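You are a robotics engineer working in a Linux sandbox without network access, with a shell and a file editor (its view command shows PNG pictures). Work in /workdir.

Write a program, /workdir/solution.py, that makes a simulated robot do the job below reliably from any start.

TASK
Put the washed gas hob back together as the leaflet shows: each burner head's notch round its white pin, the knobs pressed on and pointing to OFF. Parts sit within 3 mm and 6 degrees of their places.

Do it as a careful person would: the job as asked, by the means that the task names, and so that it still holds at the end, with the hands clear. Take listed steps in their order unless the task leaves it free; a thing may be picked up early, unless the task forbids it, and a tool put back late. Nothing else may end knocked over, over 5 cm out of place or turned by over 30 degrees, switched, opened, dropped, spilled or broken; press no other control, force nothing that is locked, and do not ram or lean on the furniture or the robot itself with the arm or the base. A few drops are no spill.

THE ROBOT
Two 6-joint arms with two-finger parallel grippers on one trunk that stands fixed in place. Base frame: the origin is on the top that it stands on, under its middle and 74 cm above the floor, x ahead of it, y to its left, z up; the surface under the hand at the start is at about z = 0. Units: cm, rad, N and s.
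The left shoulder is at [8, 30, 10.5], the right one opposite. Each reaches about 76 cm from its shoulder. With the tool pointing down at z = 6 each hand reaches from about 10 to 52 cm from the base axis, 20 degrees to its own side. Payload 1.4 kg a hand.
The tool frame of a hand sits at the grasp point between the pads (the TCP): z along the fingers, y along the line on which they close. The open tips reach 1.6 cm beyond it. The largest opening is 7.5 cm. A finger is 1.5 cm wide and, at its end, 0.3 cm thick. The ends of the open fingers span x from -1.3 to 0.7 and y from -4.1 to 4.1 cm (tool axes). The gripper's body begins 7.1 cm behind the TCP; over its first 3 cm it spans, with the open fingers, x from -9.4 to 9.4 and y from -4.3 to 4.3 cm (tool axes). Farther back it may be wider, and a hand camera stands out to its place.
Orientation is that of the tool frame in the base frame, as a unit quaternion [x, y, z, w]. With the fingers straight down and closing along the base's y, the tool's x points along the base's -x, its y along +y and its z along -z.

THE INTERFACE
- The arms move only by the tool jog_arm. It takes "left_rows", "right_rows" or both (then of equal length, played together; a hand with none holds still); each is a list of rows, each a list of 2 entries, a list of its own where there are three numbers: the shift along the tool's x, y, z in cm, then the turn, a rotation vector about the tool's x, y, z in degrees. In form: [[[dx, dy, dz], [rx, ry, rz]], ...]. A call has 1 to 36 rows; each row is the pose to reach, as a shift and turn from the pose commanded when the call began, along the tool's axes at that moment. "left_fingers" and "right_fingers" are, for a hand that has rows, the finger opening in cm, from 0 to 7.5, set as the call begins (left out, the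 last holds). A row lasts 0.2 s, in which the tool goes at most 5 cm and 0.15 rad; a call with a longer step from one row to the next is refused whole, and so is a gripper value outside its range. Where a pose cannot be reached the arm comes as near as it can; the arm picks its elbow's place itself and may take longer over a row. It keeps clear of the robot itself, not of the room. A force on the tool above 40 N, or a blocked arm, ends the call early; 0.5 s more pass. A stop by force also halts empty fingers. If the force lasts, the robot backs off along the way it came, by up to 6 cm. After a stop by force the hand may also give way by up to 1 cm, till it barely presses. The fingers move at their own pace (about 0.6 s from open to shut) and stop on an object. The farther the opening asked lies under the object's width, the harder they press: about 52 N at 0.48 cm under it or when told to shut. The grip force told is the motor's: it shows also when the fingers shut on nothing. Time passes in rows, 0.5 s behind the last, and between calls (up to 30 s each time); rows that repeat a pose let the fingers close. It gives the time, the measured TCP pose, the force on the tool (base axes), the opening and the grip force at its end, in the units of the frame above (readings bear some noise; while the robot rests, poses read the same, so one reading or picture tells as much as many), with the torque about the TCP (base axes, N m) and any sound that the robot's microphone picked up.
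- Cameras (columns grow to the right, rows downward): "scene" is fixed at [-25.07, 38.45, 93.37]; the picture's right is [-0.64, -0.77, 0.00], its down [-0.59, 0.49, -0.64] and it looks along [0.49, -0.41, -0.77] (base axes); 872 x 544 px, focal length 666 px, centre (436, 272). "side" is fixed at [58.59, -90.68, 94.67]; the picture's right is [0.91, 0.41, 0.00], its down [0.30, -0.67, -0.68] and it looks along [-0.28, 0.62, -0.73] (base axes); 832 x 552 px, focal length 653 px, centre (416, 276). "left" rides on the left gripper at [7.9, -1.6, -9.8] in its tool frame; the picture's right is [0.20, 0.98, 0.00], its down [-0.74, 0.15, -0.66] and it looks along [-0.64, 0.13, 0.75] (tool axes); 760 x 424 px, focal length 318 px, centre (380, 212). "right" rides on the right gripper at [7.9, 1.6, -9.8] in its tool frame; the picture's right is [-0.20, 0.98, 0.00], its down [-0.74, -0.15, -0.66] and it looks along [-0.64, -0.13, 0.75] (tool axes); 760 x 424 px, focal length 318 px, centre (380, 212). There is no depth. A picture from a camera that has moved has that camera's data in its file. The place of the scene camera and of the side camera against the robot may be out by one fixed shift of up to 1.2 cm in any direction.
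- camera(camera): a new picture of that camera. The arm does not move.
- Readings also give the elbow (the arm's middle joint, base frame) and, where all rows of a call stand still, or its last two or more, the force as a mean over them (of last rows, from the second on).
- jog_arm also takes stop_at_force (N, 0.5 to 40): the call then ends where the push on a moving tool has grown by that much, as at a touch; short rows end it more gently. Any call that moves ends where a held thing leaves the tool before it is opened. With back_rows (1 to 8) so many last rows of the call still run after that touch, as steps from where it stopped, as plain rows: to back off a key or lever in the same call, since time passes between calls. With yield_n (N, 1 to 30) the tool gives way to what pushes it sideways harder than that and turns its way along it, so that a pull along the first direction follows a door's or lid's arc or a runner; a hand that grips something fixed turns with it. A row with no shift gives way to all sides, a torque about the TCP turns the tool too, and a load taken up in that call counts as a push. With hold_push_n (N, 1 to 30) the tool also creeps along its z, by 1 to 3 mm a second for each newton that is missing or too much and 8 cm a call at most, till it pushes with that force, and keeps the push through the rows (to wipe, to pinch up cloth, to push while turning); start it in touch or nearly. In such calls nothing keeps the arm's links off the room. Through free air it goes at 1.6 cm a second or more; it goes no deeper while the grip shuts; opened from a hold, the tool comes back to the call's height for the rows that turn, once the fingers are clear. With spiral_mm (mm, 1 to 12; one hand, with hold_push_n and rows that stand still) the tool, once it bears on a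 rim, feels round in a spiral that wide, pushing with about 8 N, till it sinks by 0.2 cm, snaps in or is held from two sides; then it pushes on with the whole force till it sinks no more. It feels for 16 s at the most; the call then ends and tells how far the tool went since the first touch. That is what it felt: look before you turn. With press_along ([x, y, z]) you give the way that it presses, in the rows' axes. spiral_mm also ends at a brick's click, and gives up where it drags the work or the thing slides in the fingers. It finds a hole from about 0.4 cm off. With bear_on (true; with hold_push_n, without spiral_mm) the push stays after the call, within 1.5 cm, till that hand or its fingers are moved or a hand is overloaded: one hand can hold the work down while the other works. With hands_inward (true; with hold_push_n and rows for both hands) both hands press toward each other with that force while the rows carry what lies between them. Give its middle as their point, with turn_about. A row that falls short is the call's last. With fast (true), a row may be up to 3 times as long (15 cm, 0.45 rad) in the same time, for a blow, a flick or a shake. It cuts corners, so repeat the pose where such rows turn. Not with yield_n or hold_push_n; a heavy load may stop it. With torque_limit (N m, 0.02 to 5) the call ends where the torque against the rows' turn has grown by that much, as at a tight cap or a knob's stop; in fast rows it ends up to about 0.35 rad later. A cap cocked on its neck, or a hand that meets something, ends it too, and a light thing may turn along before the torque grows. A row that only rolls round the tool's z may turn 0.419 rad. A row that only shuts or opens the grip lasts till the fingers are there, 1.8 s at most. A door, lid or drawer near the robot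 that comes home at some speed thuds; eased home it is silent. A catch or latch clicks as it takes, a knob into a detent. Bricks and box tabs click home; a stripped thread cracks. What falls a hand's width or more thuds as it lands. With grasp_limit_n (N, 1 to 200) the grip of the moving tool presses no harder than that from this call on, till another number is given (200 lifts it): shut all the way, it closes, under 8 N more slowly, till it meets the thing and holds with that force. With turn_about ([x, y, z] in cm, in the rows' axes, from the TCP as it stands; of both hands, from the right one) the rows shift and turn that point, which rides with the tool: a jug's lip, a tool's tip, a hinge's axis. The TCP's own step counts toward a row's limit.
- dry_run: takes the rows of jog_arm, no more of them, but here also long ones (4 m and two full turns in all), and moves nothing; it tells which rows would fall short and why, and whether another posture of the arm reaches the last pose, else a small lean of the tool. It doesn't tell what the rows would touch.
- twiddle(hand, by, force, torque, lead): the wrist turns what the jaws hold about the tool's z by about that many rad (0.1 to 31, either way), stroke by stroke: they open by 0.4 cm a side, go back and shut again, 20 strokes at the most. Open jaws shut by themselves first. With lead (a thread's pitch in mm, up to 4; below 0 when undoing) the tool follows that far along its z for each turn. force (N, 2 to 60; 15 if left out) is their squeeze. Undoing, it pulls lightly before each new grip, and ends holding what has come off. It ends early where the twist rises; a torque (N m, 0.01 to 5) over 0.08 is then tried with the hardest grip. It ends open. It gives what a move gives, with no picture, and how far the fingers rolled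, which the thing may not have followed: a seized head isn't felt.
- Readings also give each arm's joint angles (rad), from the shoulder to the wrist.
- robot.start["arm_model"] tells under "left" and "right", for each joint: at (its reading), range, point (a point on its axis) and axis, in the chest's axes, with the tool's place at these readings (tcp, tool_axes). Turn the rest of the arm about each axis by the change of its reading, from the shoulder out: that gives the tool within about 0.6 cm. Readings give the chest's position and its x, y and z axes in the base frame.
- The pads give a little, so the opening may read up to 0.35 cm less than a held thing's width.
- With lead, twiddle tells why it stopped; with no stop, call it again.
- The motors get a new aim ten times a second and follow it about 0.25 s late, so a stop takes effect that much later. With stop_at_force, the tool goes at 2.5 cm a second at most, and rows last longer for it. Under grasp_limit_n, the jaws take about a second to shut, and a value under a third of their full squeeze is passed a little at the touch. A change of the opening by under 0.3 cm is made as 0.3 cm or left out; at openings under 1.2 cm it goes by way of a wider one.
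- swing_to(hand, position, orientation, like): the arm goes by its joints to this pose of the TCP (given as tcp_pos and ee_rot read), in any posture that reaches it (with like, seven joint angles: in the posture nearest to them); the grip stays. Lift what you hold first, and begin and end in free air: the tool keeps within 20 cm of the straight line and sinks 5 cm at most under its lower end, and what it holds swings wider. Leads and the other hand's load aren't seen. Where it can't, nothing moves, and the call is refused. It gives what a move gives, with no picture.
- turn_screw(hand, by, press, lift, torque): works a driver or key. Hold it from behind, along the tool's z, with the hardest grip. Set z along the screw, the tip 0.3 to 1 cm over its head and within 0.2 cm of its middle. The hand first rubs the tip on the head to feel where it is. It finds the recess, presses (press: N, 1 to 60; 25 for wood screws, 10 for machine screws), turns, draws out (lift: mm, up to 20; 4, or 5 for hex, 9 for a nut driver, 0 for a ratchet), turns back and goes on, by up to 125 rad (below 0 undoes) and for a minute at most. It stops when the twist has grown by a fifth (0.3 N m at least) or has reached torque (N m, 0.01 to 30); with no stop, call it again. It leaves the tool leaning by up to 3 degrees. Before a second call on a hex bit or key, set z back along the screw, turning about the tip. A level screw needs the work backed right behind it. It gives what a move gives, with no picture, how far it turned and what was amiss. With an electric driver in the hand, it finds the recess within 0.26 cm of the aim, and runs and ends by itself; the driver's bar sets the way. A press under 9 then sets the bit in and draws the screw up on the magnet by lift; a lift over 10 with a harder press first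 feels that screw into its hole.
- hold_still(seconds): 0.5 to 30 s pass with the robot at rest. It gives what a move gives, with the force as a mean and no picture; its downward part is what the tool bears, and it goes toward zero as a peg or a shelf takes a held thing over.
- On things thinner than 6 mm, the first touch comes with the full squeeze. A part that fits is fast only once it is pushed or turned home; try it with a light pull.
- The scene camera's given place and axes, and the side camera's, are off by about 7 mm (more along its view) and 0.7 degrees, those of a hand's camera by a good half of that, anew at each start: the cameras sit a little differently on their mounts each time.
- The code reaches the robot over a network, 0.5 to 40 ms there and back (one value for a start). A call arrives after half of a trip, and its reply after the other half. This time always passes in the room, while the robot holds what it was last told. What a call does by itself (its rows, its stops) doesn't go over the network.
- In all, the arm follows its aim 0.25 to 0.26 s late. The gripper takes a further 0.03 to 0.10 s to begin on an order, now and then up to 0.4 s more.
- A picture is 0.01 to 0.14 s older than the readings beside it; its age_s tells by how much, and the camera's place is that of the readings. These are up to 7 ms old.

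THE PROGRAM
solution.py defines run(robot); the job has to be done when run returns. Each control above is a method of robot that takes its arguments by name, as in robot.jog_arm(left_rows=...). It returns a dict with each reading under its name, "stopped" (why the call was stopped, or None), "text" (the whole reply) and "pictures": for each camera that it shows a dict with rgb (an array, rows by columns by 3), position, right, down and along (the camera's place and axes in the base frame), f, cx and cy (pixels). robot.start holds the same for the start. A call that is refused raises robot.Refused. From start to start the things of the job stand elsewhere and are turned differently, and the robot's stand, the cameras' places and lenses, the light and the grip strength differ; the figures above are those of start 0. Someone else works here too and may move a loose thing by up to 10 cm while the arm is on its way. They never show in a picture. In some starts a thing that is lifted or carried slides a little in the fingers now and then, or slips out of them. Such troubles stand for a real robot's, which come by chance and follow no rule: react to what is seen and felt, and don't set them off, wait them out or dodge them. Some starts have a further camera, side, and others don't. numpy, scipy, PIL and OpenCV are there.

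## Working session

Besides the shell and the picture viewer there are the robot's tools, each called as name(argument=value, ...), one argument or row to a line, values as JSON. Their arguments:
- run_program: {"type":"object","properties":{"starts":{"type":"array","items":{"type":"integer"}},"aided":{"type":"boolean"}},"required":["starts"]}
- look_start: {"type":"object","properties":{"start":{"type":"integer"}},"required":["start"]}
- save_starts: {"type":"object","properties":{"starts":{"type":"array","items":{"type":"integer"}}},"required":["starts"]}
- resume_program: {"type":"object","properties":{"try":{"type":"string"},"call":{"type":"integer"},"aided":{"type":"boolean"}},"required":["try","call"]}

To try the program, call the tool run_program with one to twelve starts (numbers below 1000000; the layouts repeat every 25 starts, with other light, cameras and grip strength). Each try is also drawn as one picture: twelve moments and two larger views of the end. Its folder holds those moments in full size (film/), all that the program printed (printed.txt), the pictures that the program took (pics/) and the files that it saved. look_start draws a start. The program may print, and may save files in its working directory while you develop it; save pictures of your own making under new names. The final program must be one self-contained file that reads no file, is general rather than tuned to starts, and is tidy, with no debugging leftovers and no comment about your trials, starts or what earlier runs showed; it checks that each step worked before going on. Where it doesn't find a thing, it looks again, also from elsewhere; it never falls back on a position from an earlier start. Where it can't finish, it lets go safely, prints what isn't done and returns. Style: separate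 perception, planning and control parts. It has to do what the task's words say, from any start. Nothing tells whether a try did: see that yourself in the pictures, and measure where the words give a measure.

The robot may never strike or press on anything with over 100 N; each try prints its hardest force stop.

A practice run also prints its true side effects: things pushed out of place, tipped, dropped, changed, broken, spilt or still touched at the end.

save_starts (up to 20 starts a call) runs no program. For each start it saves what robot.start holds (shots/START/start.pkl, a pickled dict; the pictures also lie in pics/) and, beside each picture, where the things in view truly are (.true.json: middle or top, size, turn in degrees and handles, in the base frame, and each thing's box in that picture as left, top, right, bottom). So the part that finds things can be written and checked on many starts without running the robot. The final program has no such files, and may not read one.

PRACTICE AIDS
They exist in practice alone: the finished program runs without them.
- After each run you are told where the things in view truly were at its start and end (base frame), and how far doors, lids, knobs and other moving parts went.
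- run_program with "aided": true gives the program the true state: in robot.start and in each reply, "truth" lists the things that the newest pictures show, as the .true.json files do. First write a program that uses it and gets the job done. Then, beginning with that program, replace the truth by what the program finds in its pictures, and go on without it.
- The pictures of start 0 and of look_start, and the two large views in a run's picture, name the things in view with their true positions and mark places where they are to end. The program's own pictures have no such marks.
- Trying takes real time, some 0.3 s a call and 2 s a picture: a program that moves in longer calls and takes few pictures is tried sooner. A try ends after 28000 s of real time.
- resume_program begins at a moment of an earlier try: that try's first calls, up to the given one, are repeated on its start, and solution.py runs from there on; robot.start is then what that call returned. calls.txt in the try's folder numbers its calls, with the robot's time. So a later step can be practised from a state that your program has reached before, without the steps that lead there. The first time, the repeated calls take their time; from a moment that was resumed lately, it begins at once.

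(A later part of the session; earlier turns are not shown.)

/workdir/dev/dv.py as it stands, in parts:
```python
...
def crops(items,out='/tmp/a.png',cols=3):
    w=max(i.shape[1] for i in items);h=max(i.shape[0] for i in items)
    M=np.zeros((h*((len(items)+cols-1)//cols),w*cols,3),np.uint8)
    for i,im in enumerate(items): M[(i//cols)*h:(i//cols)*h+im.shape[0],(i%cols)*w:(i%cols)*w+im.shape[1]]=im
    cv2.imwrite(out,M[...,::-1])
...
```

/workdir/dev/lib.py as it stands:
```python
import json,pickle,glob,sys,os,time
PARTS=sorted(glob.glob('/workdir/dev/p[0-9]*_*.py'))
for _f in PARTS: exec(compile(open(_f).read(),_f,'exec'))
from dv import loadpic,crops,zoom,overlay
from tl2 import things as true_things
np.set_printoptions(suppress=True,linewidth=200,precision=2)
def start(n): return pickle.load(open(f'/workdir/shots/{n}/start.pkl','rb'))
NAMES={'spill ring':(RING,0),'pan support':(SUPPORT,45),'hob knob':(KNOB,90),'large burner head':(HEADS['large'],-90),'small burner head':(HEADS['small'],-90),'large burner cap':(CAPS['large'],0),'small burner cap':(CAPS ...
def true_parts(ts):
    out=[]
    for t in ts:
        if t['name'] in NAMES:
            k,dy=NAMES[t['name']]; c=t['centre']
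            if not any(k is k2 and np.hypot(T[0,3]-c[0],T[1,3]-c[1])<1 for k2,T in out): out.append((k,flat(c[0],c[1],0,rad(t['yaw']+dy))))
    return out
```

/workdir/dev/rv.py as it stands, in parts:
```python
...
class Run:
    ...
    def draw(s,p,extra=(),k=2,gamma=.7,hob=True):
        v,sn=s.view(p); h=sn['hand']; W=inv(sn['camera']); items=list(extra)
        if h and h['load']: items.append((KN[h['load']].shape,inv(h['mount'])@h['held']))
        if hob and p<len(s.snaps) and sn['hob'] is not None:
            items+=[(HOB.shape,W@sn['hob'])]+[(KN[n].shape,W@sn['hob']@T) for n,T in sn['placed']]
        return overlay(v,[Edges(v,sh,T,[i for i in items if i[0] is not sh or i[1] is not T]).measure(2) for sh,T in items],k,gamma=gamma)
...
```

run_program(
  starts=[0,1,2,3,4,5,6,7,8,9,10,11],
  aided=true,
)

```text
start 0: the program ran to its end; ended at 620 s after 305 calls; force stops 0; side effects: none; picture: runs/017_start0/film.png
truly, at the start (base frame, cm): spill ring middle [34.0, 8.6, 0.9], turned -135.0 degrees; large burner head middle [21.4, -14.4, 1.3], turned 97.0 degrees; large burner cap middle [20.4, -22.9, 0.8], turned 177.0 degrees; pan support middle [56.7, 24.8, 3.1], turned 157.0 degrees; spill ring middle [37.2, -48.7, 0.9], turned -81.0 degrees; small burner head middle [18.8, -31.1, 1.3], turned -55.0 degrees; small burner cap middle [19.1, 19.8, 0.8], turned -8.0 degrees; pan support middle [15.1, -63.2, 3.1], turned 94.0 degrees; hob knob middle [48.7, 4.4, 1.5], turned 179.0 degrees; hob knob middle [14.9, -38.9, 1.5], turned 134.0 degrees; new spray plate middle [39.5, 50.5, 0.8], turned -90.0 degrees; hob leaflet middle [63.8, -23.9, 13.3], turned -92.0 degrees; limescaled spray plate middle [28.5, 50.5, 0.8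], turned -90.0 degrees; clamping knob middle [18.5, 51.5, 0.9], turned -90.0 degrees; spray head leaflet middle [56.4, 65.5, 13.3], turned -90.0 degrees
truly, at the end (base frame, cm): spill ring middle [42.0, -30.5, 5.9], turned 158.0 degrees; large burner head middle [41.9, -11.5, 7.5], turned -90.0 degrees; large burner cap middle [41.9, -11.6, 8.9], turned -124.0 degrees; pan support middle [41.9, -11.6, 8.1], turned 90.0 degrees; spill ring middle [42.0, -11.4, 5.9], turned -44.0 degrees; small burner head middle [42.1, -30.5, 7.5], turned -88.0 degrees; small burner cap middle [42.0, -30.5, 8.9], turned -67.0 degrees; pan support middle [42.1, -30.6, 8.1], turned 91.0 degrees; hob knob middle [29.7, -15.0, 6.7], turned -91.0 degrees; hob knob middle [29.7, -27.0, 6.7], turned -90.0 degrees; clamping knob middle [18.5, 51.5, 0.9], turned -90.0 degrees; limescaled spray plate middle [28.5, 50.5, 0.8], turned -90.0 degrees; new spray plate middle [39.5, 50.5, 0.8], turned -90.0 degrees; spray guard middle [18.5, 79.0, 1.3], turned -90.0 degrees

start 1: the program ran to its end; ended at 796 s after 534 calls; force stops 0; side effects: none; picture: runs/017_start1/film.png
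truly, at the start (base frame, cm): spill ring middle [41.2, 8.0, 0.9], turned -107.0 degrees; large burner head middle [8.7, -15.9, 1.3], turned 83.0 degrees; large burner cap middle [10.7, -55.3, 0.8], turned 161.0 degrees; pan support middle [41.8, 28.3, 3.1], turned -71.0 degrees; spill ring middle [56.6, -51.1, 0.9], turned 100.0 degrees; small burner head middle [17.8, -39.1, 1.3], turned 136.0 degrees; small burner cap middle [26.8, 18.0, 0.8], turned -150.0 degrees; pan support middle [38.0, -68.3, 3.1], turned 13.0 degrees; hob knob middle [17.6, -17.3, 1.5], turned 34.0 degrees; hob knob middle [22.5, -28.2, 1.5], turned 120.0 degrees; new spray plate middle [39.5, 50.5, 0.8], turned -90.0 degrees; limescaled spray plate middle [28.5, 50.5, 0.8], turned -90.0 degrees; bearing ring middle [28.5, -81.0, 0.5], turned -90.0 degrees; bearing ring middle [28.5, -88.5, 0.5], turned -90.0 degrees; thumb nut middle [36.5, -85.0, 0.9], turned -90.0 degrees; spray head leaflet middle [56.4, 65.5, 13.3], turned -90.0 degrees
truly, at the end (base frame, cm): spill ring middle [41.9, -30.5, 5.9], turned 178.0 degrees; large burner head middle [8.7, -15.9, 1.3], turned 83.0 degrees; large burner cap middle [10.7, -55.3, 0.8], turned 161.0 degrees; pan support middle [41.8, 28.3, 3.1], turned -71.0 degrees; spill ring middle [41.9, -11.6, 5.9], turned 129.0 degrees; small burner head middle [17.8, -39.1, 1.3], turned 136.0 degrees; small burner cap middle [26.8, 18.0, 0.8], turned -150.0 degrees; pan support middle [38.0, -68.3, 3.1], turned 13.0 degrees; hob knob middle [17.6, -17.3, 1.5], turned 34.0 degrees; hob knob middle [22.5, -28.2, 1.5], turned 120.0 degrees; new spray plate middle [39.5, 50.5, 0.8], turned -90.0 degrees; limescaled spray plate middle [28.5, 50.5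, 0.8], turned -90.0 degrees; spray head leaflet middle [56.4, 65.5, 13.3], turned -90.0 degrees
Trying again: the hob doesn't show well.
Trying again: the large burner's spill ring doesn't sit right.
Trying again: the spill ring isn't where it was.
Trying again: no spill ring is to be seen.
Trying again: no spill ring is to be seen.
Trying again: no spill ring is to be seen.
Trying again: no spill ring is to be seen.
Trying again: no spill ring is to be seen.
Trying again: no spill ring is to be seen.
Trying again: no spill ring is to be seen.
Trying again: no spill ring is to be seen.
Trying again: no spill ring is to be seen.
EXC   File "solution.py", line 2044, in serve
    part = self.locate(seats[0].kind)
  File "solution.py", line 2127, in g
    try: r=f(*a,**k)
           ~^^^^^^^^
  File "solution.py", line 1892, in locate
    raise Mishap(f"no {kind.name} is to be seen")
<run_path>.Mishap: no spill ring is to be seen

start 2: the program ran to its end; ended at 692 s after 337 calls; force stops 0; side effects: none; picture: runs/017_start2/film.png
truly, at the start (base frame, cm): spill ring middle [35.1, 7.8, 0.9], turned -64.0 degrees; large burner head middle [15.9, 1.7, 1.3], turned 170.0 degrees; large burner cap middle [6.8, -48.1, 0.8], turned 83.0 degrees; pan support middle [56.1, 25.0, 3.1], turned -157.0 degrees; spill ring middle [26.8, -47.5, 0.9], turned -31.0 degrees; small burner head middle [36.1, -64.6, 1.3], turned -4.0 degrees; small burner cap middle [20.2, 19.2, 0.8], turned 76.0 degrees; pan support middle [50.7, -64.6, 3.1], turned -101.0 degrees; hob knob middle [23.7, -16.3, 1.5], turned 72.0 degrees; hob knob middle [17.3, -31.0, 1.5], turned -12.0 degrees; new spray plate middle [39.5, 50.5, 0.8], turned -90.0 degrees; limescaled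 spray plate middle [28.5, 50.5, 0.8], turned -90.0 degrees; bearing ring middle [28.5, -81.0, 0.5], turned -90.0 degrees; clamping knob middle [18.5, 51.5, 0.9], turned -90.0 degrees; bearing ring middle [28.5, -88.5, 0.5], turned -90.0 degrees; thumb nut middle [36.5, -85.0, 0.9], turned -90.0 degrees
truly, at the end (base frame, cm): spill ring middle [41.9, -30.4, 5.9], turned -129.0 degrees; large burner head middle [41.9, -11.5, 7.5], turned -88.0 degrees; large burner cap middle [41.9, -11.5, 8.9], turned 123.0 degrees; pan support middle [42.1, -11.6, 8.1], turned 180.0 degrees; spill ring middle [41.9, -11.5, 5.9], turned 3.0 degrees; small burner head middle [42.1, -30.5, 7.5], turned -90.0 degrees; small burner cap middle [42.0, -30.5, 8.9], turned 16.0 degrees; pan support middle [42.0, -30.4, 8.1], turned -89.0 degrees; hob knob middle [29.7, -15.0, 6.7], turned -90.0 degrees; hob knob middle [29.7, -27.0, 6.7], turned -91.0 degrees; clamping knob middle [18.5, 51.5, 0.9], turned -90.0 degrees; limescaled spray plate middle [28.5, 50.5, 0.8], turned -90.0 degrees; new spray plate middle [39.5, 50.5, 0.8], turned -90.0 degrees; spray guard middle [18.5, 79.0, 1.3], turned -90.0 degrees

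start 3: the program ran to its end; ended at 1255 s after 628 calls; force stops 0; side effects: hob support1 is still touched; picture: runs/017_start3/film.png
truly, at the start (base frame, cm): spill ring middle [51.7, 9.1, 0.9], turned -101.0 degrees; large burner head middle [43.6, 25.1, 1.3], turned -151.0 degrees; large burner cap middle [22.8, -67.1, 0.8], turned 10.0 degrees; pan support middle [28.1, 26.6, 3.1], turned 139.0 degrees; spill ring middle [31.5, -49.4, 0.9], turned -130.0 degrees; small burner head middle [17.3, -30.4, 1.3], turned -39.0 degrees; small burner cap middle [31.2, 1.9, 0.8], turned 103.0 degrees; pan support middle [50.3, -68.1, 3.1], turned -4.0 degrees; hob knob middle [21.0, -6.1, 1.5], turned -75.0 degrees; hob knob middle [7.3, -43.4, 1.5], turned -10.0 degrees; new spray plate middle [39.5, 50.5, 0.8], turned -90.0 degrees; hob leaflet middle [63.5, -25.2, 13.3], turned -89.0 degrees; limescaled spray plate middle [28.5, 50.5, 0.8], turned -90.0 degrees; clamping knob middle [18.5, 51.5, 0.9], turned -90.0 degrees; spray head leaflet middle [56.4, 65.5, 13.3], turned -90.0 degrees
truly, at the end (base frame, cm): spill ring middle [41.9, -11.5, 5.9], turned 35.0 degrees; large burner head middle [41.9, -11.5, 7.5], turned -87.0 degrees; large burner cap middle [41.8, -11.4, 8.9], turned 121.0 degrees; pan support middle [42.1, -11.5, 8.1], turned -180.0 degrees; spill ring middle [41.9, -30.4, 5.9], turned -110.0 degrees; small burner head middle [42.0, -30.4, 7.5], turned -85.0 degrees; small burner cap middle [42.0, -30.4, 8.9], turned 51.0 degrees; pan support middle [41.8, -30.2, 10.9], turned -89.0 degrees; hob knob middle [21.0, -6.1, 1.5], turned -75.0 degrees; hob knob middle [7.3, -43.4, 1.5], turned -10.0 degrees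; clamping knob middle [18.5, 51.5, 0.9], turned -90.0 degrees; hob leaflet middle [63.5, -25.2, 13.3], turned -89.0 degrees; limescaled spray plate middle [28.5, 50.5, 0.8], turned -90.0 degrees; new spray plate middle [39.5, 50.5, 0.8], turned -90.0 degrees
Trying again: the hob doesn't show well.
Trying again: the hob doesn't show well.
Trying again: the right arm finds no free way.
Trying again: the hob doesn't show well.
Trying again: the hob doesn't show well.
Trying again: the hob doesn't show well.
Trying again: the hob doesn't show well.
Trying again: the hob doesn't show well.
Trying again: the hob doesn't show well.
Trying again: the hob doesn't show well.
Trying again: the hob doesn't show well.
Trying again: the hob doesn't show well.
Trying again: the small burner's pan support doesn't sit right.
Trying again: the hob doesn't show well.
Trying again: the pan support can't be put there as it is held.
Trying again: the pan support can't be put there as it is held.
Trying again: the pan support can't be put there as it is held.
Trying again: the pan support can't be put there as it is held.
Trying again: the pan support can't be put there as it is held.
Trying again: the pan support can't be put there as it is held.
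Trying again: the pan support can't be put there as it is held.
Trying again: the pan support can't be put there as it is held.
Trying again: the pan support can't be put there as it is held.
EXC )
           ~^^^^^^^^
  File "solution.py", line 2008, in put_down
    spot = self.bring(hand, frames, PICK_RISE)
  File "solution.py", line 1959, in bring
    raise Mishap(f"the {hand.load.name} can't be put there as it is held")
<run_path>.Mishap: the pan support can't be put there as it is held

start 4: the program ran to its end; ended at 431 s after 283 calls; force stops 0; side effects: none; picture: runs/017_start4/film.png
truly, at the start (base frame, cm): spill ring middle [35.5, 67.3, 0.9], turned 8.0 degrees; large burner head middle [17.6, 64.6, 1.3], turned -39.0 degrees; large burner cap middle [21.0, 6.0, 0.8], turned 146.0 degrees; pan support middle [31.3, 85.7, 3.1], turned 86.0 degrees; spill ring middle [38.6, 7.3, 0.9], turned 116.0 degrees; small burner head middle [15.5, -4.7, 1.3], turned -154.0 degrees; small burner cap middle [0.6, 70.8, 0.8], turned 80.0 degrees; pan support middle [46.3, -12.1, 3.1], turned -138.0 degrees; hob knob middle [15.4, 74.3, 1.5], turned -22.0 degrees; hob knob middle [15.1, 25.2, 1.5], turned -36.0 degrees; end plug middle [39.1, -32.8, 1.0], turned -115.0 degrees; end plug middle [39.1, -25.7, 1.0], turned -65.0 degrees; thumb nut middle [31.5, -30.0, 0.9], turned -90.0 degrees; hob leaflet middle [58.1, 39.0, 13.3], turned -91.0 degrees; bearing ring middle [23.5, -26.0, 0.5], turned -90.0 degrees; bearing ring middle [23.5, -33.5, 0.5], turned -90.0 degrees
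truly, at the end (base frame, cm): spill ring middle [37.1, 43.4, 5.9], turned 17.0 degrees; large burner head middle [36.9, 43.5, 7.5], turned -89.0 degrees; large burner cap middle [37.0, 43.5, 8.9], turned 58.0 degrees; pan support middle [31.3, 85.7, 3.1], turned 86.0 degrees; spill ring middle [36.9, 24.5, 5.9], turned 152.0 degrees; small burner head middle [37.0, 24.5, 7.5], turned -90.0 degrees; small burner cap middle [0.6, 70.8, 0.8], turned 80.0 degrees; pan support middle [46.3, -12.1, 3.1], turned -138.0 degrees; hob knob middle [15.4, 74.3, 1.5], turned -22.0 degrees; hob knob middle [15.1, 25.2, 1.5], turned -36.0 degrees; bearing ring middle [23.5, -33.5, 0.5], turned -90.0 degrees; bearing ring middle [23.5, -26.0, 0.5], turned -90.0 degrees; thumb nut middle [31.5, -30.0, 0.9], turned -90.0 degrees; wash arm middle [22.0, -60.0, 1.2], turned -90.0 degrees; end plug middle [39.1, -32.8, 1.0], turned -115.0 degrees; end plug middle [39.1, -25.7, 1.0], turned -65.0 degrees
Trying again: the left arm was stopped (stopped in row 5 (left hand): the held thing left the tool; the commanded pose is now the measured one).
Trying again: the left arm was stopped (stopped in row 5 (left hand): the held thing left the tool; the commanded pose is now the measured one).
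Trying again: the small burner cap isn't where it was.
Trying again: the small burner cap isn't where it was.
Trying again: the small burner cap isn't where it was.
Trying again: the small burner cap isn't where it was.
Trying again: the small burner cap isn't where it was.
Trying again: the small burner cap isn't where it was.
Trying again: the small burner cap isn't where it was.
Trying again: the small burner cap isn't where it was.
Trying again: the small burner cap isn't where it was.
Trying again: the small burner cap isn't where it was.
Trying again: the small burner cap isn't where it was.
Trying again: the small burner cap isn't where it was.
EXC ate
    self.watch(hand, part)
    ~~~~~~~~~~^^^^^^^^^^^^
  File "solution.py", line 2127, in g
    try: r=f(*a,**k)
           ~^^^^^^^^
  File "solution.py", line 1878, in watch
    raise Mishap(f"the {part.kind.name} isn't where it was")
<run_path>.Mishap: the small burner cap isn't where it was

start 5: the program ran to its end; ended at 648 s after 337 calls; force stops 0; side effects: none; picture: runs/017_start5/film.png
truly, at the start (base frame, cm): spill ring middle [46.7, -0.1, 0.9], turned -98.0 degrees; large burner head middle [20.4, -7.2, 1.3], turned 137.0 degrees; large burner cap middle [6.0, -57.6, 0.8], turned 98.0 degrees; pan support middle [48.1, 18.2, 3.1], turned -174.0 degrees; spill ring middle [32.2, -57.8, 0.9], turned -74.0 degrees; small burner head middle [19.3, -39.5, 1.3], turned -58.0 degrees; small burner cap middle [19.2, 8.8, 0.8], turned 12.0 degrees; pan support middle [53.1, -71.6, 3.1], turned 40.0 degrees; hob knob middle [27.9, 19.7, 1.5], turned -74.0 degrees; hob knob middle [14.4, -63.0, 1.5], turned 151.0 degrees; new spray plate middle [39.5, 45.5, 0.8], turned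 -90.0 degrees; limescaled spray plate middle [28.5, 45.5, 0.8], turned -90.0 degrees; spray head leaflet middle [56.4, 60.5, 13.3], turned -90.0 degrees; bearing ring middle [28.5, -86.0, 0.5], turned -90.0 degrees; thumb nut middle [36.5, -90.0, 0.9], turned -90.0 degrees; bearing ring middle [28.5, -93.5, 0.5], turned -90.0 degrees
truly, at the end (base frame, cm): spill ring middle [42.1, -16.5, 5.9], turned -131.0 degrees; large burner head middle [41.9, -16.5, 7.5], turned -90.0 degrees; large burner cap middle [41.9, -16.5, 8.9], turned -142.0 degrees; pan support middle [42.0, -16.4, 8.1], turned -180.0 degrees; spill ring middle [42.0, -35.5, 5.9], turned 23.0 degrees; small burner head middle [41.9, -35.5, 7.5], turned -90.0 degrees; small burner cap middle [41.9, -35.6, 8.9], turned -36.0 degrees; pan support middle [53.1, -71.6, 3.1], turned 40.0 degrees; hob knob middle [27.9, 19.7, 1.5], turned -74.0 degrees; hob knob middle [7.1, -64.2, 1.5], turned 162.0 degrees; clamping knob middle [18.5, 46.5, 0.9], turned -90.0 degrees; limescaled spray plate middle [28.5, 45.5, 0.8], turned -90.0 degrees; new spray plate middle [39.5, 45.5, 0.8], turned -90.0 degrees; scrap tray middle [36.0, 74.0, 1.3], turned -90.0 degrees
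Trying again: the small burner's spill ring doesn't go in.
Trying again: the large burner cap isn't where it was.
Trying again: what looked like a pan support is out of reach.
Trying again: what looked like a pan support is out of reach.
Trying again: what looked like a pan support is out of reach.
Trying again: what looked like a pan support is out of reach.
Trying again: what looked like a pan support is out of reach.
Trying again: what looked like a pan support is out of reach.
Trying again: what looked like a pan support is out of reach.
Trying again: what looked like a pan support is out of reach.
Trying again: what looked like a pan support is out of reach.
Trying again: what looked like a pan support is out of reach.
Trying again: what looked like a pan support is out of reach.
Trying again: what looked like a pan support is out of reach.
EXC erve
    part = self.locate(seats[0].kind)
  File "solution.py", line 2127, in g
    try: r=f(*a,**k)
           ~^^^^^^^^
  File "solution.py", line 1902, in locate
    raise Mishap(f"what looked like a {kind.name} is out of reach")
<run_path>.Mishap: what looked like a pan support is out of reach

start 6: the program ran to its end; ended at 168 s after 88 calls; force stops 0; side effects: hob bowl1 is still touched; picture: runs/017_start6/film.png
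truly, at the start (base frame, cm): spill ring middle [35.0, 4.7, 0.9], turned 164.0 degrees; large burner head middle [21.6, -19.9, 1.3], turned 85.0 degrees; large burner cap middle [20.9, -61.1, 0.8], turned -86.0 degrees; pan support middle [30.4, 26.4, 3.1], turned 56.0 degrees; spill ring middle [38.1, -47.2, 0.9], turned 179.0 degrees; small burner head middle [21.2, -47.2, 1.3], turned -53.0 degrees; small burner cap middle [18.9, 9.2, 0.8], turned 116.0 degrees; pan support middle [45.2, -65.4, 3.1], turned 18.0 degrees; hob knob middle [11.1, -10.1, 1.5], turned 5.0 degrees; hob knob middle [13.6, -54.9, 1.5], turned -155.0 degrees; new spray plate middle [39.5, 50.5, 0.8], turned -90.0 degrees; limescaled spray plate middle [28.5, 50.5, 0.8], turned -90.0 degrees; bearing ring middle [28.5, -81.0, 0.5], turned -90.0 degrees; bearing ring middle [28.5, -88.5, 0.5], turned -90.0 degrees; thumb nut middle [36.5, -85.0, 0.9], turned -90.0 degrees; spray head leaflet middle [56.4, 65.5, 13.3], turned -90.0 degrees
truly, at the end (base frame, cm): spill ring middle [35.0, 4.7, 0.9], turned 164.0 degrees; large burner head middle [21.6, -19.9, 1.3], turned 85.0 degrees; large burner cap middle [20.9, -61.1, 0.8], turned -86.0 degrees; pan support middle [30.4, 26.4, 3.1], turned 56.0 degrees; spill ring middle [41.6, -30.5, 18.5], turned -163.0 degrees; small burner head middle [21.2, -47.2, 1.3], turned -53.0 degrees; pan support middle [45.2, -65.4, 3.1], turned 18.0 degrees; hob knob middle [11.1, -10.1, 1.5], turned 5.0 degrees; hob knob middle [13.6, -54.9, 1.5], turned -155.0 degrees; clamping knob middle [18.5, 51.5, 0.9], turned -90.0 degrees; limescaled spray plate middle [28.5, 50.5, 0.8], turned -90.0 degrees; new spray plate middle [39.5, 50.5, 0.8],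 turned -90.0 degrees; hob leaflet middle [65.0, -15.4, 13.3], turned -90.0 degrees
Trying again: the small burner's spill ring doesn't go in.
Trying again: the spill ring can't be put there as it is held.
Trying again: the spill ring can't be put there as it is held.
Trying again: the spill ring can't be put there as it is held.
Trying again: the spill ring can't be put there as it is held.
Trying again: the spill ring can't be put there as it is held.
Trying again: the spill ring can't be put there as it is held.
Trying again: the spill ring can't be put there as it is held.
Trying again: the spill ring can't be put there as it is held.
Trying again: the spill ring can't be put there as it is held.
Trying again: the spill ring can't be put there as it is held.
Trying again: the spill ring can't be put there as it is held.
EXC k)
           ~^^^^^^^^
  File "solution.py", line 2008, in put_down
    spot = self.bring(hand, frames, PICK_RISE)
  File "solution.py", line 1959, in bring
    raise Mishap(f"the {hand.load.name} can't be put there as it is held")
<run_path>.Mishap: the spill ring can't be put there as it is held

start 7: the program ran to its end; ended at 1075 s after 536 calls; force stops 0; side effects: none; picture: runs/017_start7/film.png
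truly, at the start (base frame, cm): spill ring middle [36.7, 2.9, 0.9], turned 83.0 degrees; large burner head middle [22.7, -16.3, 1.3], turned -167.0 degrees; large burner cap middle [24.3, -51.8, 0.8], turned 157.0 degrees; pan support middle [32.6, 21.5, 3.1], turned -3.0 degrees; spill ring middle [40.8, -52.9, 0.9], turned -92.0 degrees; small burner head middle [1.6, -51.4, 1.3], turned 61.0 degrees; small burner cap middle [22.7, -4.7, 0.8], turned -75.0 degrees; pan support middle [30.5, -72.2, 3.1], turned 6.0 degrees; hob knob middle [6.5, 14.4, 1.5], turned 32.0 degrees; hob knob middle [24.2, -33.6, 1.5], turned -15.0 degrees; new spray plate middle [39.5, 45.5, 0.8], turned -90.0 degrees; limescaled spray plate middle [28.5, 45.5, 0.8], turned -90.0 degrees; hob leaflet middle [63.4, -28.3, 13.3], turned -86.0 degrees; clamping knob middle [18.5, 46.5, 0.9], turned -90.0 degrees; spray head leaflet middle [56.4, 60.5, 13.3], turned -90.0 degrees
truly, at the end (base frame, cm): spill ring middle [42.0, -16.6, 5.9], turned 46.0 degrees; large burner head middle [41.9, -16.5, 7.5], turned -90.0 degrees; large burner cap middle [41.9, -16.5, 8.9], turned -123.0 degrees; pan support middle [42.0, -16.4, 8.1], turned 90.0 degrees; spill ring middle [41.9, -35.4, 5.9], turned -34.0 degrees; small burner head middle [41.9, -35.5, 7.5], turned -92.0 degrees; small burner cap middle [41.9, -35.4, 8.9], turned 154.0 degrees; pan support middle [41.9, -35.5, 8.1], turned 1.0 degrees; hob knob middle [6.5, 14.4, 1.5], turned 32.0 degrees; hob knob middle [29.7, -32.0, 6.7], turned -91.0 degrees; clamping knob middle [18.5, 46.5, 0.9], turned -90.0 degrees; limescaled spray plate middle [28.5, 45.5, 0.8], turned -90.0 degrees; new spray plate middle [39.5, 45.5, 0.8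], turned -90.0 degrees; spray guard middle [18.5, 74.0, 1.3], turned -90.0 degrees; scrap tray middle [36.0, 74.0, 1.3], turned -90.0 degrees
Trying again: the small burner's spill ring doesn't go in.
Trying again: the pan support isn't where it was.
Trying again: the left arm was stopped (stopped in row 5 (left hand): the held thing left the tool; the commanded pose is now the measured one).
Trying again: the pan support isn't where it was.
Trying again: the hob doesn't show well.
Trying again: the hob doesn't show well.
Trying again: the knob isn't where it was.
Trying again: the knob isn't where it was.
Trying again: the knob isn't where it was.
Trying again: the knob isn't where it was.
Trying again: the knob isn't where it was.
Trying again: the knob isn't where it was.
Trying again: the knob isn't where it was.
Trying again: the knob isn't where it was.
Trying again: the right arm finds no free way.
Trying again: the right arm finds no free way.
Trying again: the right arm finds no free way.
Trying again: the knob isn't where it was.
EXC ^^^^^^^^^^^^^^^^^^^^^^^^^^^^^^^^^^^^^^^^^^^^^^^^^^^^^^^^^^^^^^^^^^^^
  File "solution.py", line 2127, in g
    try: r=f(*a,**k)
           ~^^^^^^^^
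  File "solution.py", line 1762, in move
    raise Mishap(f"the {hand.side} arm finds no free way")
<run_path>.Mishap: the right arm finds no free way

start 8: the program ran to its end; ended at 377 s after 232 calls; force stops 0; side effects: none; picture: runs/017_start8/film.png
truly, at the start (base frame, cm): spill ring middle [34.9, 6.0, 0.9], turned 94.0 degrees; large burner head middle [22.1, -16.5, 1.3], turned 53.0 degrees; large burner cap middle [21.0, -47.0, 0.8], turned 1.0 degrees; pan support middle [54.4, 24.1, 3.1], turned 98.0 degrees; spill ring middle [36.1, -53.0, 0.9], turned -128.0 degrees; small burner head middle [19.8, -37.9, 1.3], turned -82.0 degrees; small burner cap middle [17.6, 16.1, 0.8], turned -66.0 degrees; pan support middle [56.5, -69.5, 3.1], turned -107.0 degrees; hob knob middle [21.9, -5.3, 1.5], turned 37.0 degrees; hob knob middle [22.9, -29.6, 1.5], turned -167.0 degrees; new spray plate middle [39.5, 50.5, 0.8], turned -90.0 degrees; limescaled spray plate middle [28.5, 50.5, 0.8], turned -90.0 degrees; bearing ring middle [28.5, -81.0, 0.5], turned -90.0 degrees; clamping knob middle [18.5, 51.5, 0.9], turned -90.0 degrees; thumb nut middle [36.5, -85.0, 0.9], turned -90.0 degrees; bearing ring middle [28.5, -88.5, 0.5], turned -90.0 degrees
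truly, at the end (base frame, cm): spill ring middle [41.9, -11.5, 5.9], turned 57.0 degrees; large burner head middle [41.9, -11.5, 7.5], turned -89.0 degrees; large burner cap middle [41.9, -11.6, 8.9], turned 50.0 degrees; pan support middle [54.4, 24.1, 3.1], turned 98.0 degrees; spill ring middle [41.9, -30.6, 5.9], turned -84.0 degrees; small burner head middle [41.9, -30.5, 7.5], turned -90.0 degrees; small burner cap middle [17.6, 16.1, 0.8], turned -66.0 degrees; pan support middle [56.5, -69.5, 3.1], turned -107.0 degrees; hob knob middle [21.9, -5.3, 1.5], turned 37.0 degrees; hob knob middle [22.9, -29.6, 1.5], turned -167.0 degrees; clamping knob middle [18.5, 51.5, 0.9], turned -90.0 degrees; limescaled spray plate middle [28.5, 50.5, 0.8], turned -90.0 degrees; new spray plate middle [39.5, 50.5, 0.8], turned -90.0 degrees; spray guard middle [18.5, 79.0, 1.3], turned -90.0 degrees
Trying again: the small burner cap isn't where it was.
Trying again: the small burner cap isn't where it was.
Trying again: the small burner cap isn't where it was.
Trying again: the small burner cap isn't where it was.
Trying again: the small burner cap isn't where it was.
Trying again: the small burner cap isn't where it was.
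Trying again: the small burner cap isn't where it was.
Trying again: the small burner cap isn't where it was.
Trying again: the small burner cap isn't where it was.
Trying again: the small burner cap isn't where it was.
Trying again: the small burner cap isn't where it was.
Trying again: the small burner cap isn't where it was.
EXC ate
    self.watch(hand, part)
    ~~~~~~~~~~^^^^^^^^^^^^
  File "solution.py", line 2127, in g
    try: r=f(*a,**k)
           ~^^^^^^^^
  File "solution.py", line 1878, in watch
    raise Mishap(f"the {part.kind.name} isn't where it was")
<run_path>.Mishap: the small burner cap isn't where it was

start 9: the program ran to its end; ended at 1098 s after 473 calls; force stops 0; side effects: none; picture: runs/017_start9/film.png
truly, at the start (base frame, cm): spill ring middle [16.6, 9.8, 0.9], turned 163.0 degrees; large burner head middle [6.5, -14.7, 1.3], turned -36.0 degrees; large burner cap middle [24.1, -30.4, 0.8], turned -48.0 degrees; pan support middle [-13.1, 13.6, 3.1], turned -164.0 degrees; spill ring middle [53.4, -27.3, 0.9], turned 60.0 degrees; small burner head middle [54.2, -53.6, 1.3], turned -34.0 degrees; small burner cap middle [22.8, 26.7, 0.8], turned 121.0 degrees; pan support middle [69.7, -35.6, 3.1], turned 42.0 degrees; hob knob middle [10.8, -7.6, 1.5], turned -44.0 degrees; hob knob middle [33.2, -31.7, 1.5], turned 138.0 degrees; hob leaflet middle [54.1, 5.0, 13.3], turned -47.0 degrees; bearing ring middle [70.4, -58.3, 0.5], turned -45.0 degrees
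truly, at the end (base frame, cm): spill ring middle [44.1, -13.1, 5.9], turned 144.0 degrees; large burner head middle [30.7, 0.3, 7.5], turned -44.0 degrees; large burner cap middle [30.6, 0.3, 8.9], turned -35.0 degrees; pan support middle [-13.1, 13.6, 3.1], turned -164.0 degrees; spill ring middle [30.7, 0.3, 5.9], turned 121.0 degrees; small burner head middle [44.1, -13.1, 7.5], turned -44.0 degrees; small burner cap middle [22.8, 26.7, 0.8], turned 121.0 degrees; pan support middle [69.7, -35.6, 3.1], turned 42.0 degrees; hob knob middle [10.8, -7.6, 1.5], turned -44.0 degrees; hob knob middle [33.2, -31.7, 1.5], turned 138.0 degrees; hob leaflet middle [54.1, 5.0, 13.3], turned -47.0 degrees; new spray plate middle [-14.8, 42.4, 0.8], turned -45.0 degrees
Trying again: the large burner head doesn't go in.
Trying again: the large burner head doesn't go in.
Trying again: the large burner head doesn't go in.
Trying again: the left arm finds no free way.
EXC                                                                        ~~~~~~~~~~^^^^
  File "solution.py", line 1502, in best
    return self.able & (costs <= np.sort(costs)[count])
                                 ~~~~~~~~~~~~~~^^^^^^^
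IndexError: index 60 is out of bounds for axis 0 with size 30

start 10: the program ran to its end; ended at 544 s after 278 calls; force stops 0; side effects: none; picture: runs/017_start10/film.png
truly, at the start (base frame, cm): spill ring middle [39.5, 3.9, 0.9], turned -113.0 degrees; large burner head middle [15.8, -8.0, 1.3], turned -168.0 degrees; large burner cap middle [14.3, -20.3, 0.8], turned -13.0 degrees; pan support middle [22.0, 25.6, 3.1], turned 66.0 degrees; spill ring middle [40.3, -47.6, 0.9], turned -64.0 degrees; small burner head middle [22.6, -40.2, 1.3], turned 156.0 degrees; small burner cap middle [25.6, 1.3, 0.8], turned -125.0 degrees; pan support middle [40.4, -66.4, 3.1], turned 171.0 degrees; hob knob middle [21.9, -26.9, 1.5], turned -114.0 degrees; hob knob middle [14.4, -45.8, 1.5], turned 88.0 degrees; new spray plate middle [39.5, 50.5, 0.8], turned -90.0 degrees; bearing ring middle [28.5, -81.0, 0.5], turned -90.0 degrees; bearing ring middle [28.5, -88.5, 0.5], turned -90.0 degrees; thumb nut middle [36.5, -85.0, 0.9], turned -90.0 degrees; spray head leaflet middle [56.4, 65.5, 13.3], turned -90.0 degrees; end plug middle [44.1, -80.7, 1.0], turned -65.0 degrees
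truly, at the end (base frame, cm): spill ring middle [42.0, -11.4, 5.9], turned -142.0 degrees; large burner head middle [41.9, -11.6, 7.5], turned -91.0 degrees; large burner cap middle [14.3, -20.3, 0.8], turned -13.0 degrees; pan support middle [22.0, 25.6, 3.1], turned 66.0 degrees; spill ring middle [41.9, -30.5, 5.9], turned -40.0 degrees; small burner head middle [41.9, -30.5, 7.5], turned -90.0 degrees; small burner cap middle [25.6, 1.3, 0.8], turned -125.0 degrees; pan support middle [40.4, -66.4, 3.1], turned 171.0 degrees; hob knob middle [21.9, -26.9, 1.5], turned -114.0 degrees; hob knob middle [14.4, -45.8, 1.5], turned 88.0 degrees
Trying again: the fingers didn't shut on the large burner cap.
Trying again: the fingers didn't shut on the large burner cap.
Trying again: the fingers didn't shut on the large burner cap.
Trying again: the fingers didn't shut on the large burner cap.
Trying again: the fingers didn't shut on the large burner cap.
Trying again: the fingers didn't shut on the large burner cap.
Trying again: the fingers didn't shut on the large burner cap.
Trying again: the fingers didn't shut on the large burner cap.
Trying again: the fingers didn't shut on the large burner cap.
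EXC                                                                        ~~~~~~~~~~^^^^
  File "solution.py", line 1502, in best
    return self.able & (costs <= np.sort(costs)[count])
                                 ~~~~~~~~~~~~~~^^^^^^^
IndexError: index 60 is out of bounds for axis 0 with size 30

start 11: the program ran to its end; ended at 494 s after 262 calls; force stops 0; side effects: none; picture: runs/017_start11/film.png
truly, at the start (base frame, cm): spill ring middle [42.8, 65.3, 0.9], turned 168.0 degrees; large burner head middle [27.7, 68.7, 1.3], turned -45.0 degrees; large burner cap middle [22.6, 35.5, 0.8], turned 119.0 degrees; pan support middle [38.2, 85.7, 3.1], turned -66.0 degrees; spill ring middle [36.9, 11.5, 0.9], turned -163.0 degrees; small burner head middle [16.6, 21.1, 1.3], turned 45.0 degrees; small burner cap middle [19.0, 69.0, 0.8], turned -98.0 degrees; pan support middle [37.5, -9.2, 3.1], turned -90.0 degrees; hob knob middle [18.9, 44.9, 1.5], turned -47.0 degrees; hob knob middle [16.6, 54.7, 1.5], turned -167.0 degrees; end plug middle [44.1, -27.8, 1.0], turned -115.0 degrees; thumb nut middle [36.5, -25.0, 0.9], turned -90.0 degrees; end plug middle [44.1, -20.7, 1.0], turned -65.0 degrees; bearing ring middle [28.5, -28.5, 0.5], turned -90.0 degrees; bearing ring middle [28.5, -21.0, 0.5], turned -90.0 degrees; hob leaflet middle [64.3, 37.5, 13.3], turned -89.0 degrees
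truly, at the end (base frame, cm): spill ring middle [42.0, 48.4, 5.9], turned 89.0 degrees; large burner head middle [42.0, 48.5, 7.5], turned -90.0 degrees; large burner cap middle [22.8, 32.9, 0.8], turned 135.0 degrees; pan support middle [38.2, 85.7, 3.1], turned -66.0 degrees; spill ring middle [42.0, 29.5, 5.9], turned -139.0 degrees; small burner head middle [42.0, 29.5, 7.5], turned -90.0 degrees; small burner cap middle [19.0, 69.0, 0.8], turned -98.0 degrees; pan support middle [37.5, -9.2, 3.1], turned -90.0 degrees; hob knob middle [18.9, 44.9, 1.5], turned -47.0 degrees; hob knob middle [16.6, 54.7, 1.5], turned -167.0 degrees; bearing ring middle [28.5, -28.5, 0.5], turned -90.0 degrees; wash arm middle [27.0, -55.0, 1.2], turned -90.0 degrees; bearing ring middle [28.5, -21.0, 0.5], turned -90.0 degrees; thumb nut middle [36.5, -25.0, 0.9], turned -90.0 degrees; end plug middle [44.1, -27.8, 1.0], turned -115.0 degrees; end plug middle [44.1, -20.7, 1.0], turned -65.0 degrees
Trying again: the spill ring can't be put there as it is held.
Trying again: the large burner cap isn't where it was.
Trying again: the fingers didn't shut on the large burner cap.
Trying again: the fingers didn't shut on the large burner cap.
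Trying again: the large burner cap isn't where it was.
Trying again: the fingers didn't shut on the large burner cap.
Trying again: the fingers didn't shut on the large burner cap.
EXC                                                                        ~~~~~~~~~~^^^^
  File "solution.py", line 1502, in best
    return self.able & (costs <= np.sort(costs)[count])
                                 ~~~~~~~~~~~~~~^^^^^^^
IndexError: index 60 is out of bounds for axis 0 with size 30
```

```bash
cd /workdir/dev; ./sm 017 | grep -v "^   "; cat >> dbg.py <<'E'
def print(*a,file=None,**k):
    _F.write(' '.join(map(str,a))+'\n') if file else _F.write('[0 c0 p0 t0] PRINT '+' '.join(map(str,a))+'\n'); _F.flush()
E
./tr 017_start6 "gauge|bear|insert|pick|held" 1 24 | cut -c1-100;  ./tr 017_start9 "gauge|bear|insert|pick|held" 22 22 | cut -c1-100
```

```text
start0 t 620 ok 10  r20.+ r15.+ r15.+ r10.+ r20.+ r25.+ l35.+ r25.+ r0.+ l30.+
start1 t 796 ok 1  r35!v. r15.!! r20.+!!!!!!!!!!
start2 t 692 ok 10  r20.+ r15.+ r5.+ r25.+ r20.+ r25.+ l30.+ r35.+ r0v. r10.+ r5.+
start3 t 1255 ok 7  r10....+ l30!v. l30!v. r30.+ l35.+ r5! r20!v. r15.+ r20.+ r15.!v. r5!v. r5!v. r30!v. r30.!v. r5!v. r10!v. r10.+ l30.+ r35!v. r25.! r25!v!v!v!v!v!v!v!v!v!v!
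start4 t 431 ok 5  l10.+ l15.+ l10.+ l10.+ l10! l10! l20.+!!!!!!!!!!!!!
start5 t 615 ok 7  r15....!v. r10.+ r20.+ r5.+ r15.+! r20.+ r15.+ l35.+!!!!!!!!!!!!!
start6 t 168 ok 0  r10....!v!v!v!v!v!v!v!v!v!v!v!v!
start7 t 1072 ok 9  r15....!v. r10.+ r15.+ r25.+ r10.+ r15.+ r15.+ r25.+ r30! l35! r35! l10v. r20.!v. r25!v. r20.+ r20.+ r25!!!!! r20! r30!! r5! r25! r10! r20! r40!
start8 t 377 ok 5  r10.+ r15.+ r15.+ r10.+ r20.+!!!!!!!!!!!!!
start9 t 1098 ok 5  r20.+ r15.+ r15....!v. r15....!v. r15....!v. r15.+ r30.+ r15.+ l40!
start10 t 544 ok 4  r10.+ r20.+ r10.+ r10.+ r10! r15! r10! r30! r0! l35! l35! r15! r25!
start11 t 494 ok 4  l15.+ l20!v. l15.+ l25.+ l15.+ l30! l10! l15! l30! l10! l10!
[103 c40 p14 t56] pick right cost 0.8 lean 10 at [ 0.02 -5.78  1.92] open 2.2
[120 c50 p18 t73]   held vs plan (0.27 -0.11 0.05 | -0.6 -0.1 0.1) width 0.36
[120 c50 p18 t73] insert the small burner's spill ring
[128 c53 p19 t76]   gauge (0.21 -0.12 4.03 | -0.0 3.0 -0.1) lag [ 0.14 -0.3  -0.25] w 0.36
[139 c55 p20 t83]   gauge (-0.20 0.02 0.82 | 0.2 4.5 -0.2) lag [ 0.01 -0.01  0.01] w 0.32
[147 c57 p21 t88]   gauge (-0.04 0.09 1.18 | -0.1 -0.0 0.1) lag [0.06 0.05 0.08] w 0.32
[147 c57 p21 t88]   bear down 5
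[159 c60 p22 t99]   gauge (0.37 0.12 -0.05 | -1.1 0.9 -0.1) lag [-0.11 -0.18  0.16] w 0.32
[164 c62 p23 t101]   gauge (0.34 0.26 0.34 | 0.2 1.0 -0.1) lag [-0.02  0.06 -0.5 ] w 0.32
[172 c64 p24 t106]   gauge (0.11 -0.15 0.96 | -0.2 -1.3 -0.3) lag [-0.05  0.   -0.01] w 0.32
[172 c64 p24 t106]   bear down 5
[186 c67 p25 t116]   gauge (0.46 0.22 -0.17 | 0.8 1.1 -0.3) lag [ 0.34 -0.14 -0.23] w 0.32
[190 c69 p26 t118]   gauge (0.19 0.26 0.47 | 0.4 -0.7 -0.4) lag [-0.01  0.   -0.54] w 0.32
[199 c71 p27 t123]   gauge (-0.15 -0.52 1.30 | 0.9 1.5 -0.1) lag [-0.   -0.12 -0.04] w 0.32
[206 c73 p28 t128]   gauge (-0.04 -0.05 1.24 | -0.9 -0.4 -0.2) lag [0.04 0.03 0.02] w 0.32
[206 c73 p28 t128]   bear down 5
[217 c76 p29 t138]   gauge (0.37 0.13 -0.03 | -0.7 0.6 0.3) lag [ 0.02 -0.14  0.17] w 0.32
[221 c78 p30 t141]   gauge (0.22 0.08 0.54 | -0.6 1.2 0.3) lag [-0.12 -0.06 -0.49] w 0.32
[232 c80 p31 t146]   gauge (0.20 -0.10 0.78 | 1.2 -1.2 -0.3) lag [-0.08  0.01 -0.05] w 0.32
[242 c82 p32 t151]   gauge (0.04 -0.09 1.14 | 0.1 0.1 -0.0) lag [-0.04 -0.1   0.08] w 0.32
[242 c82 p32 t151]   bear down 5
[254 c85 p33 t161]   gauge (0.48 0.20 -0.19 | -0.2 1.2 -0.2) lag [ 0.29 -0.17 -0.22] w 0.3
[255 c86 p33 t163] MISHAP in insert the small burner's spill ring doesn't go in
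[260 c87 p33 t165] MISHAP in put_down the spill ring can't be put there as it is held
[349 c132 p48 t238]   gauge (-0.35 -0.11 2.97 | -0.1 0.6 -0.2) lag [0.19 0.28 1.26] w 5.69
[358 c134 p49 t244]   gauge (-0.35 -0.04 3.11 | -0.1 0.6 -0.1) lag [0.17 0.22 1.42] w 5.69
[364 c135 p49 t250]   bear down 5
[375 c138 p50 t260]   gauge (0.04 0.06 0.98 | 0.0 0.1 0.0) lag [-0.02 -0.03  1.14] w 5.69
[379 c140 p51 t262]   gauge (-0.06 0.04 2.82 | -0.1 0.4 0.0) lag [0.1  0.02 1.16] w 5.69
[387 c142 p52 t268]   gauge (-0.23 0.02 3.25 | 0.0 0.8 0.2) lag [0.12 0.14 1.54] w 5.69
[395 c144 p53 t275]   gauge (-0.19 -0.06 3.18 | -0.0 0.6 -0.0) lag [0.09 0.13 1.46] w 5.69
[404 c146 p54 t281]   gauge (-0.25 -0.06 3.13 | -0.1 0.7 0.1) lag [0.15 0.14 1.43] w 5.69
[410 c148 p55 t288]   gauge (-0.29 0.01 3.17 | -0.1 0.8 -0.1) lag [0.16 0.18 1.49] w 5.69
[415 c149 p55 t294]   bear down 5
[426 c152 p56 t304]   gauge (0.05 0.04 0.81 | 0.3 -0.2 0.0) lag [ 0.   -0.08  0.99] w 5.69
[432 c154 p57 t306]   gauge (-0.11 0.00 3.06 | 0.1 0.4 0.0) lag [0.07 0.13 1.33] w 5.69
[440 c156 p58 t312]   gauge (-0.22 -0.08 3.15 | 0.1 0.7 0.1) lag [0.13 0.12 1.45] w 5.69
[446 c158 p59 t318]   gauge (-0.25 -0.10 3.23 | -0.1 0.8 0.1) lag [0.09 0.21 1.52] w 5.69
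[454 c160 p60 t325]   gauge (-0.15 0.01 2.94 | 0.0 0.4 -0.4) lag [0.04 0.13 1.27] w 5.69
[463 c162 p61 t331]   gauge (-0.19 -0.06 2.82 | -0.2 0.3 0.2) lag [0.08 0.15 1.15] w 5.69
[467 c163 p61 t337]   bear down 5
[477 c166 p62 t347]   gauge (0.06 0.03 0.62 | 0.2 -0.2 -0.2) lag [ 0.01 -0.07  0.75] w 5.69
[483 c168 p63 t349]   gauge (-0.07 -0.01 2.88 | 0.1 0.3 -0.2) lag [0.02 0.12 1.2 ] w 5.69
[489 c170 p64 t355]   gauge (-0.22 -0.11 3.03 | -0.0 0.4 0.1) lag [0.15 0.16 1.33] w 5.69
[496 c172 p65 t361]   gauge (-0.25 0.00 3.20 | -0.0 0.8 0.0) lag [0.1  0.15 1.5 ] w 5.69
[503 c174 p66 t367]   gauge (-0.14 -0.06 3.08 | -0.0 0.6 -0.0) lag [0.05 0.12 1.38] w 5.69
```

```bash
cd /workdir/dev; ./tr 017_start9 "gauge|bear|insert|pick|held" 1 21 | cut -c1-100; python3 - <<'E'
from rv import *
r=Run('017_start6'); a=r.draw(22,k=1); r3=Run('017_start3')
print([ (sn['pic']) for sn in r3.snaps][:3])
crops([r.draw(22,k=2)[::-1,::-1]],cols=1)
E
./tr 017_start3 "show well" 1 14 | cut -c1-40;  ./tr 017_start1 "MISHAP|inspect" 1 6 | cut -c1-100; ./tr 017_start7 "show well" | cut -c1-40
```

```text
[141 c55 p19 t80] pick right cost 1.1 lean 20 at [-0.04 -5.78  1.97] open 2.2
[160 c65 p23 t96]   held vs plan (0.33 -0.10 0.24 | 0.3 -0.3 0.1) width 0.33
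[160 c65 p23 t96] insert the large burner's spill ring
[170 c68 p24 t101]   gauge (0.23 -0.14 4.19 | 0.4 0.9 -1.0) lag [ 0.1  -0.03 -0.02] w 0.33
[178 c70 p25 t108]   gauge (-0.17 0.20 1.15 | 0.2 0.5 0.3) lag [-0.17  0.01  0.01] w 0.33
[186 c72 p26 t113]   gauge (-0.05 0.07 1.21 | 0.1 0.2 0.1) lag [-0.09  0.05  0.13] w 0.33
[186 c72 p26 t113]   bear down 5
[200 c75 p27 t123]   gauge (-0.05 0.06 -0.08 | 0.8 0.1 0.1) lag [-0.04 -0.06 -0.03] w 0.33
[224 c82 p29 t136] pick right cost 1.1 lean 15 at [-0.01  5.78  1.95] open 2.2
[242 c92 p33 t153]   held vs plan (0.45 0.15 -0.02 | 1.5 -0.9 -0.2) width 0.23
[242 c92 p33 t153] insert the small burner's spill ring
[251 c95 p34 t158]   gauge (-0.14 0.49 4.42 | 0.0 0.6 0.3) lag [-0.4  -0.12  0.  ] w 0.23
[261 c97 p35 t165]   gauge (-0.05 -0.15 1.17 | -0.5 -0.1 -0.4) lag [0.11 0.02 0.09] w 0.21
[261 c97 p35 t165]   bear down 5
[274 c100 p36 t175]   gauge (-0.01 0.07 -0.01 | -0.2 0.2 0.1) lag [-0.08  0.02  0.02] w 0.21
[300 c110 p39 t192] pick right cost 0.9 lean 15 at [ 0.01 -0.    2.75] open 7.5
[321 c123 p44 t216]   held vs plan (0.01 -0.03 -1.03 | -0.5 0.6 -0.1) width 5.69
[321 c123 p44 t216] insert the large burner head
[327 c126 p45 t220]   gauge (0.19 -0.28 3.95 | 0.7 -0.4 -0.1) lag [-0.27  0.03  1.15] w 5.69
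[336 c128 p46 t226]   gauge (-0.22 -0.13 2.56 | -0.0 -0.5 -0.0) lag [0.07 0.3  0.9 ] w 5.69
[342 c130 p47 t232]   gauge (-0.18 -0.12 2.93 | 0.1 0.3 -0.3) lag [-0.03  0.22  1.23] w 5.69
[1, 2, 3]
[250 c106 p37 t177] MISHAP in gauge the 
[306 c129 p43 t223] MISHAP in gauge the 
[517 c213 p68 t400] MISHAP in gauge the 
[714 c307 p102 t601] MISHAP in gauge the
[758 c336 p111 t658] MISHAP in gauge the
[802 c365 p120 t712] MISHAP in gauge the
[838 c390 p127 t759] MISHAP in gauge the
[901 c424 p138 t833] MISHAP in gauge the
[937 c451 p146 t882] MISHAP in gauge the
[973 c478 p154 t930] MISHAP in gauge the
[1139 c566 p183 t1114] MISHAP in gauge t
[1276 c628 p204 t1255] MISHAP in gauge t
/workdir/runs/017_start1/trace.txt:[105 c42 p15 t58] MISHAP in gauge the hob doesn't show well
/workdir/runs/017_start1/trace.txt:[203 c74 p24 t128]   inspect (0.51 0.13 -0.59 | -0.4 -2.1 -0.0)
/workdir/runs/017_start1/trace.txt:[208 c77 p25 t130]   inspect (0.29 0.09 -0.29 | -0.9 -1.0 0.0)
/workdir/runs/017_start1/trace.txt:[208 c77 p25 t130] MISHAP in confirm the large burner's spill rin
/workdir/runs/017_start1/trace.txt:[213 c81 p26 t134] MISHAP in watch the spill ring isn't where it 
/workdir/runs/017_start1/trace.txt:[292 c120 p39 t209]   inspect (-0.11 -0.03 -0.02 | -0.2 0.0 -0.0)
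[823 c352 p118 t714] MISHAP in gauge the
[878 c377 p125 t772] MISHAP in gauge the
```

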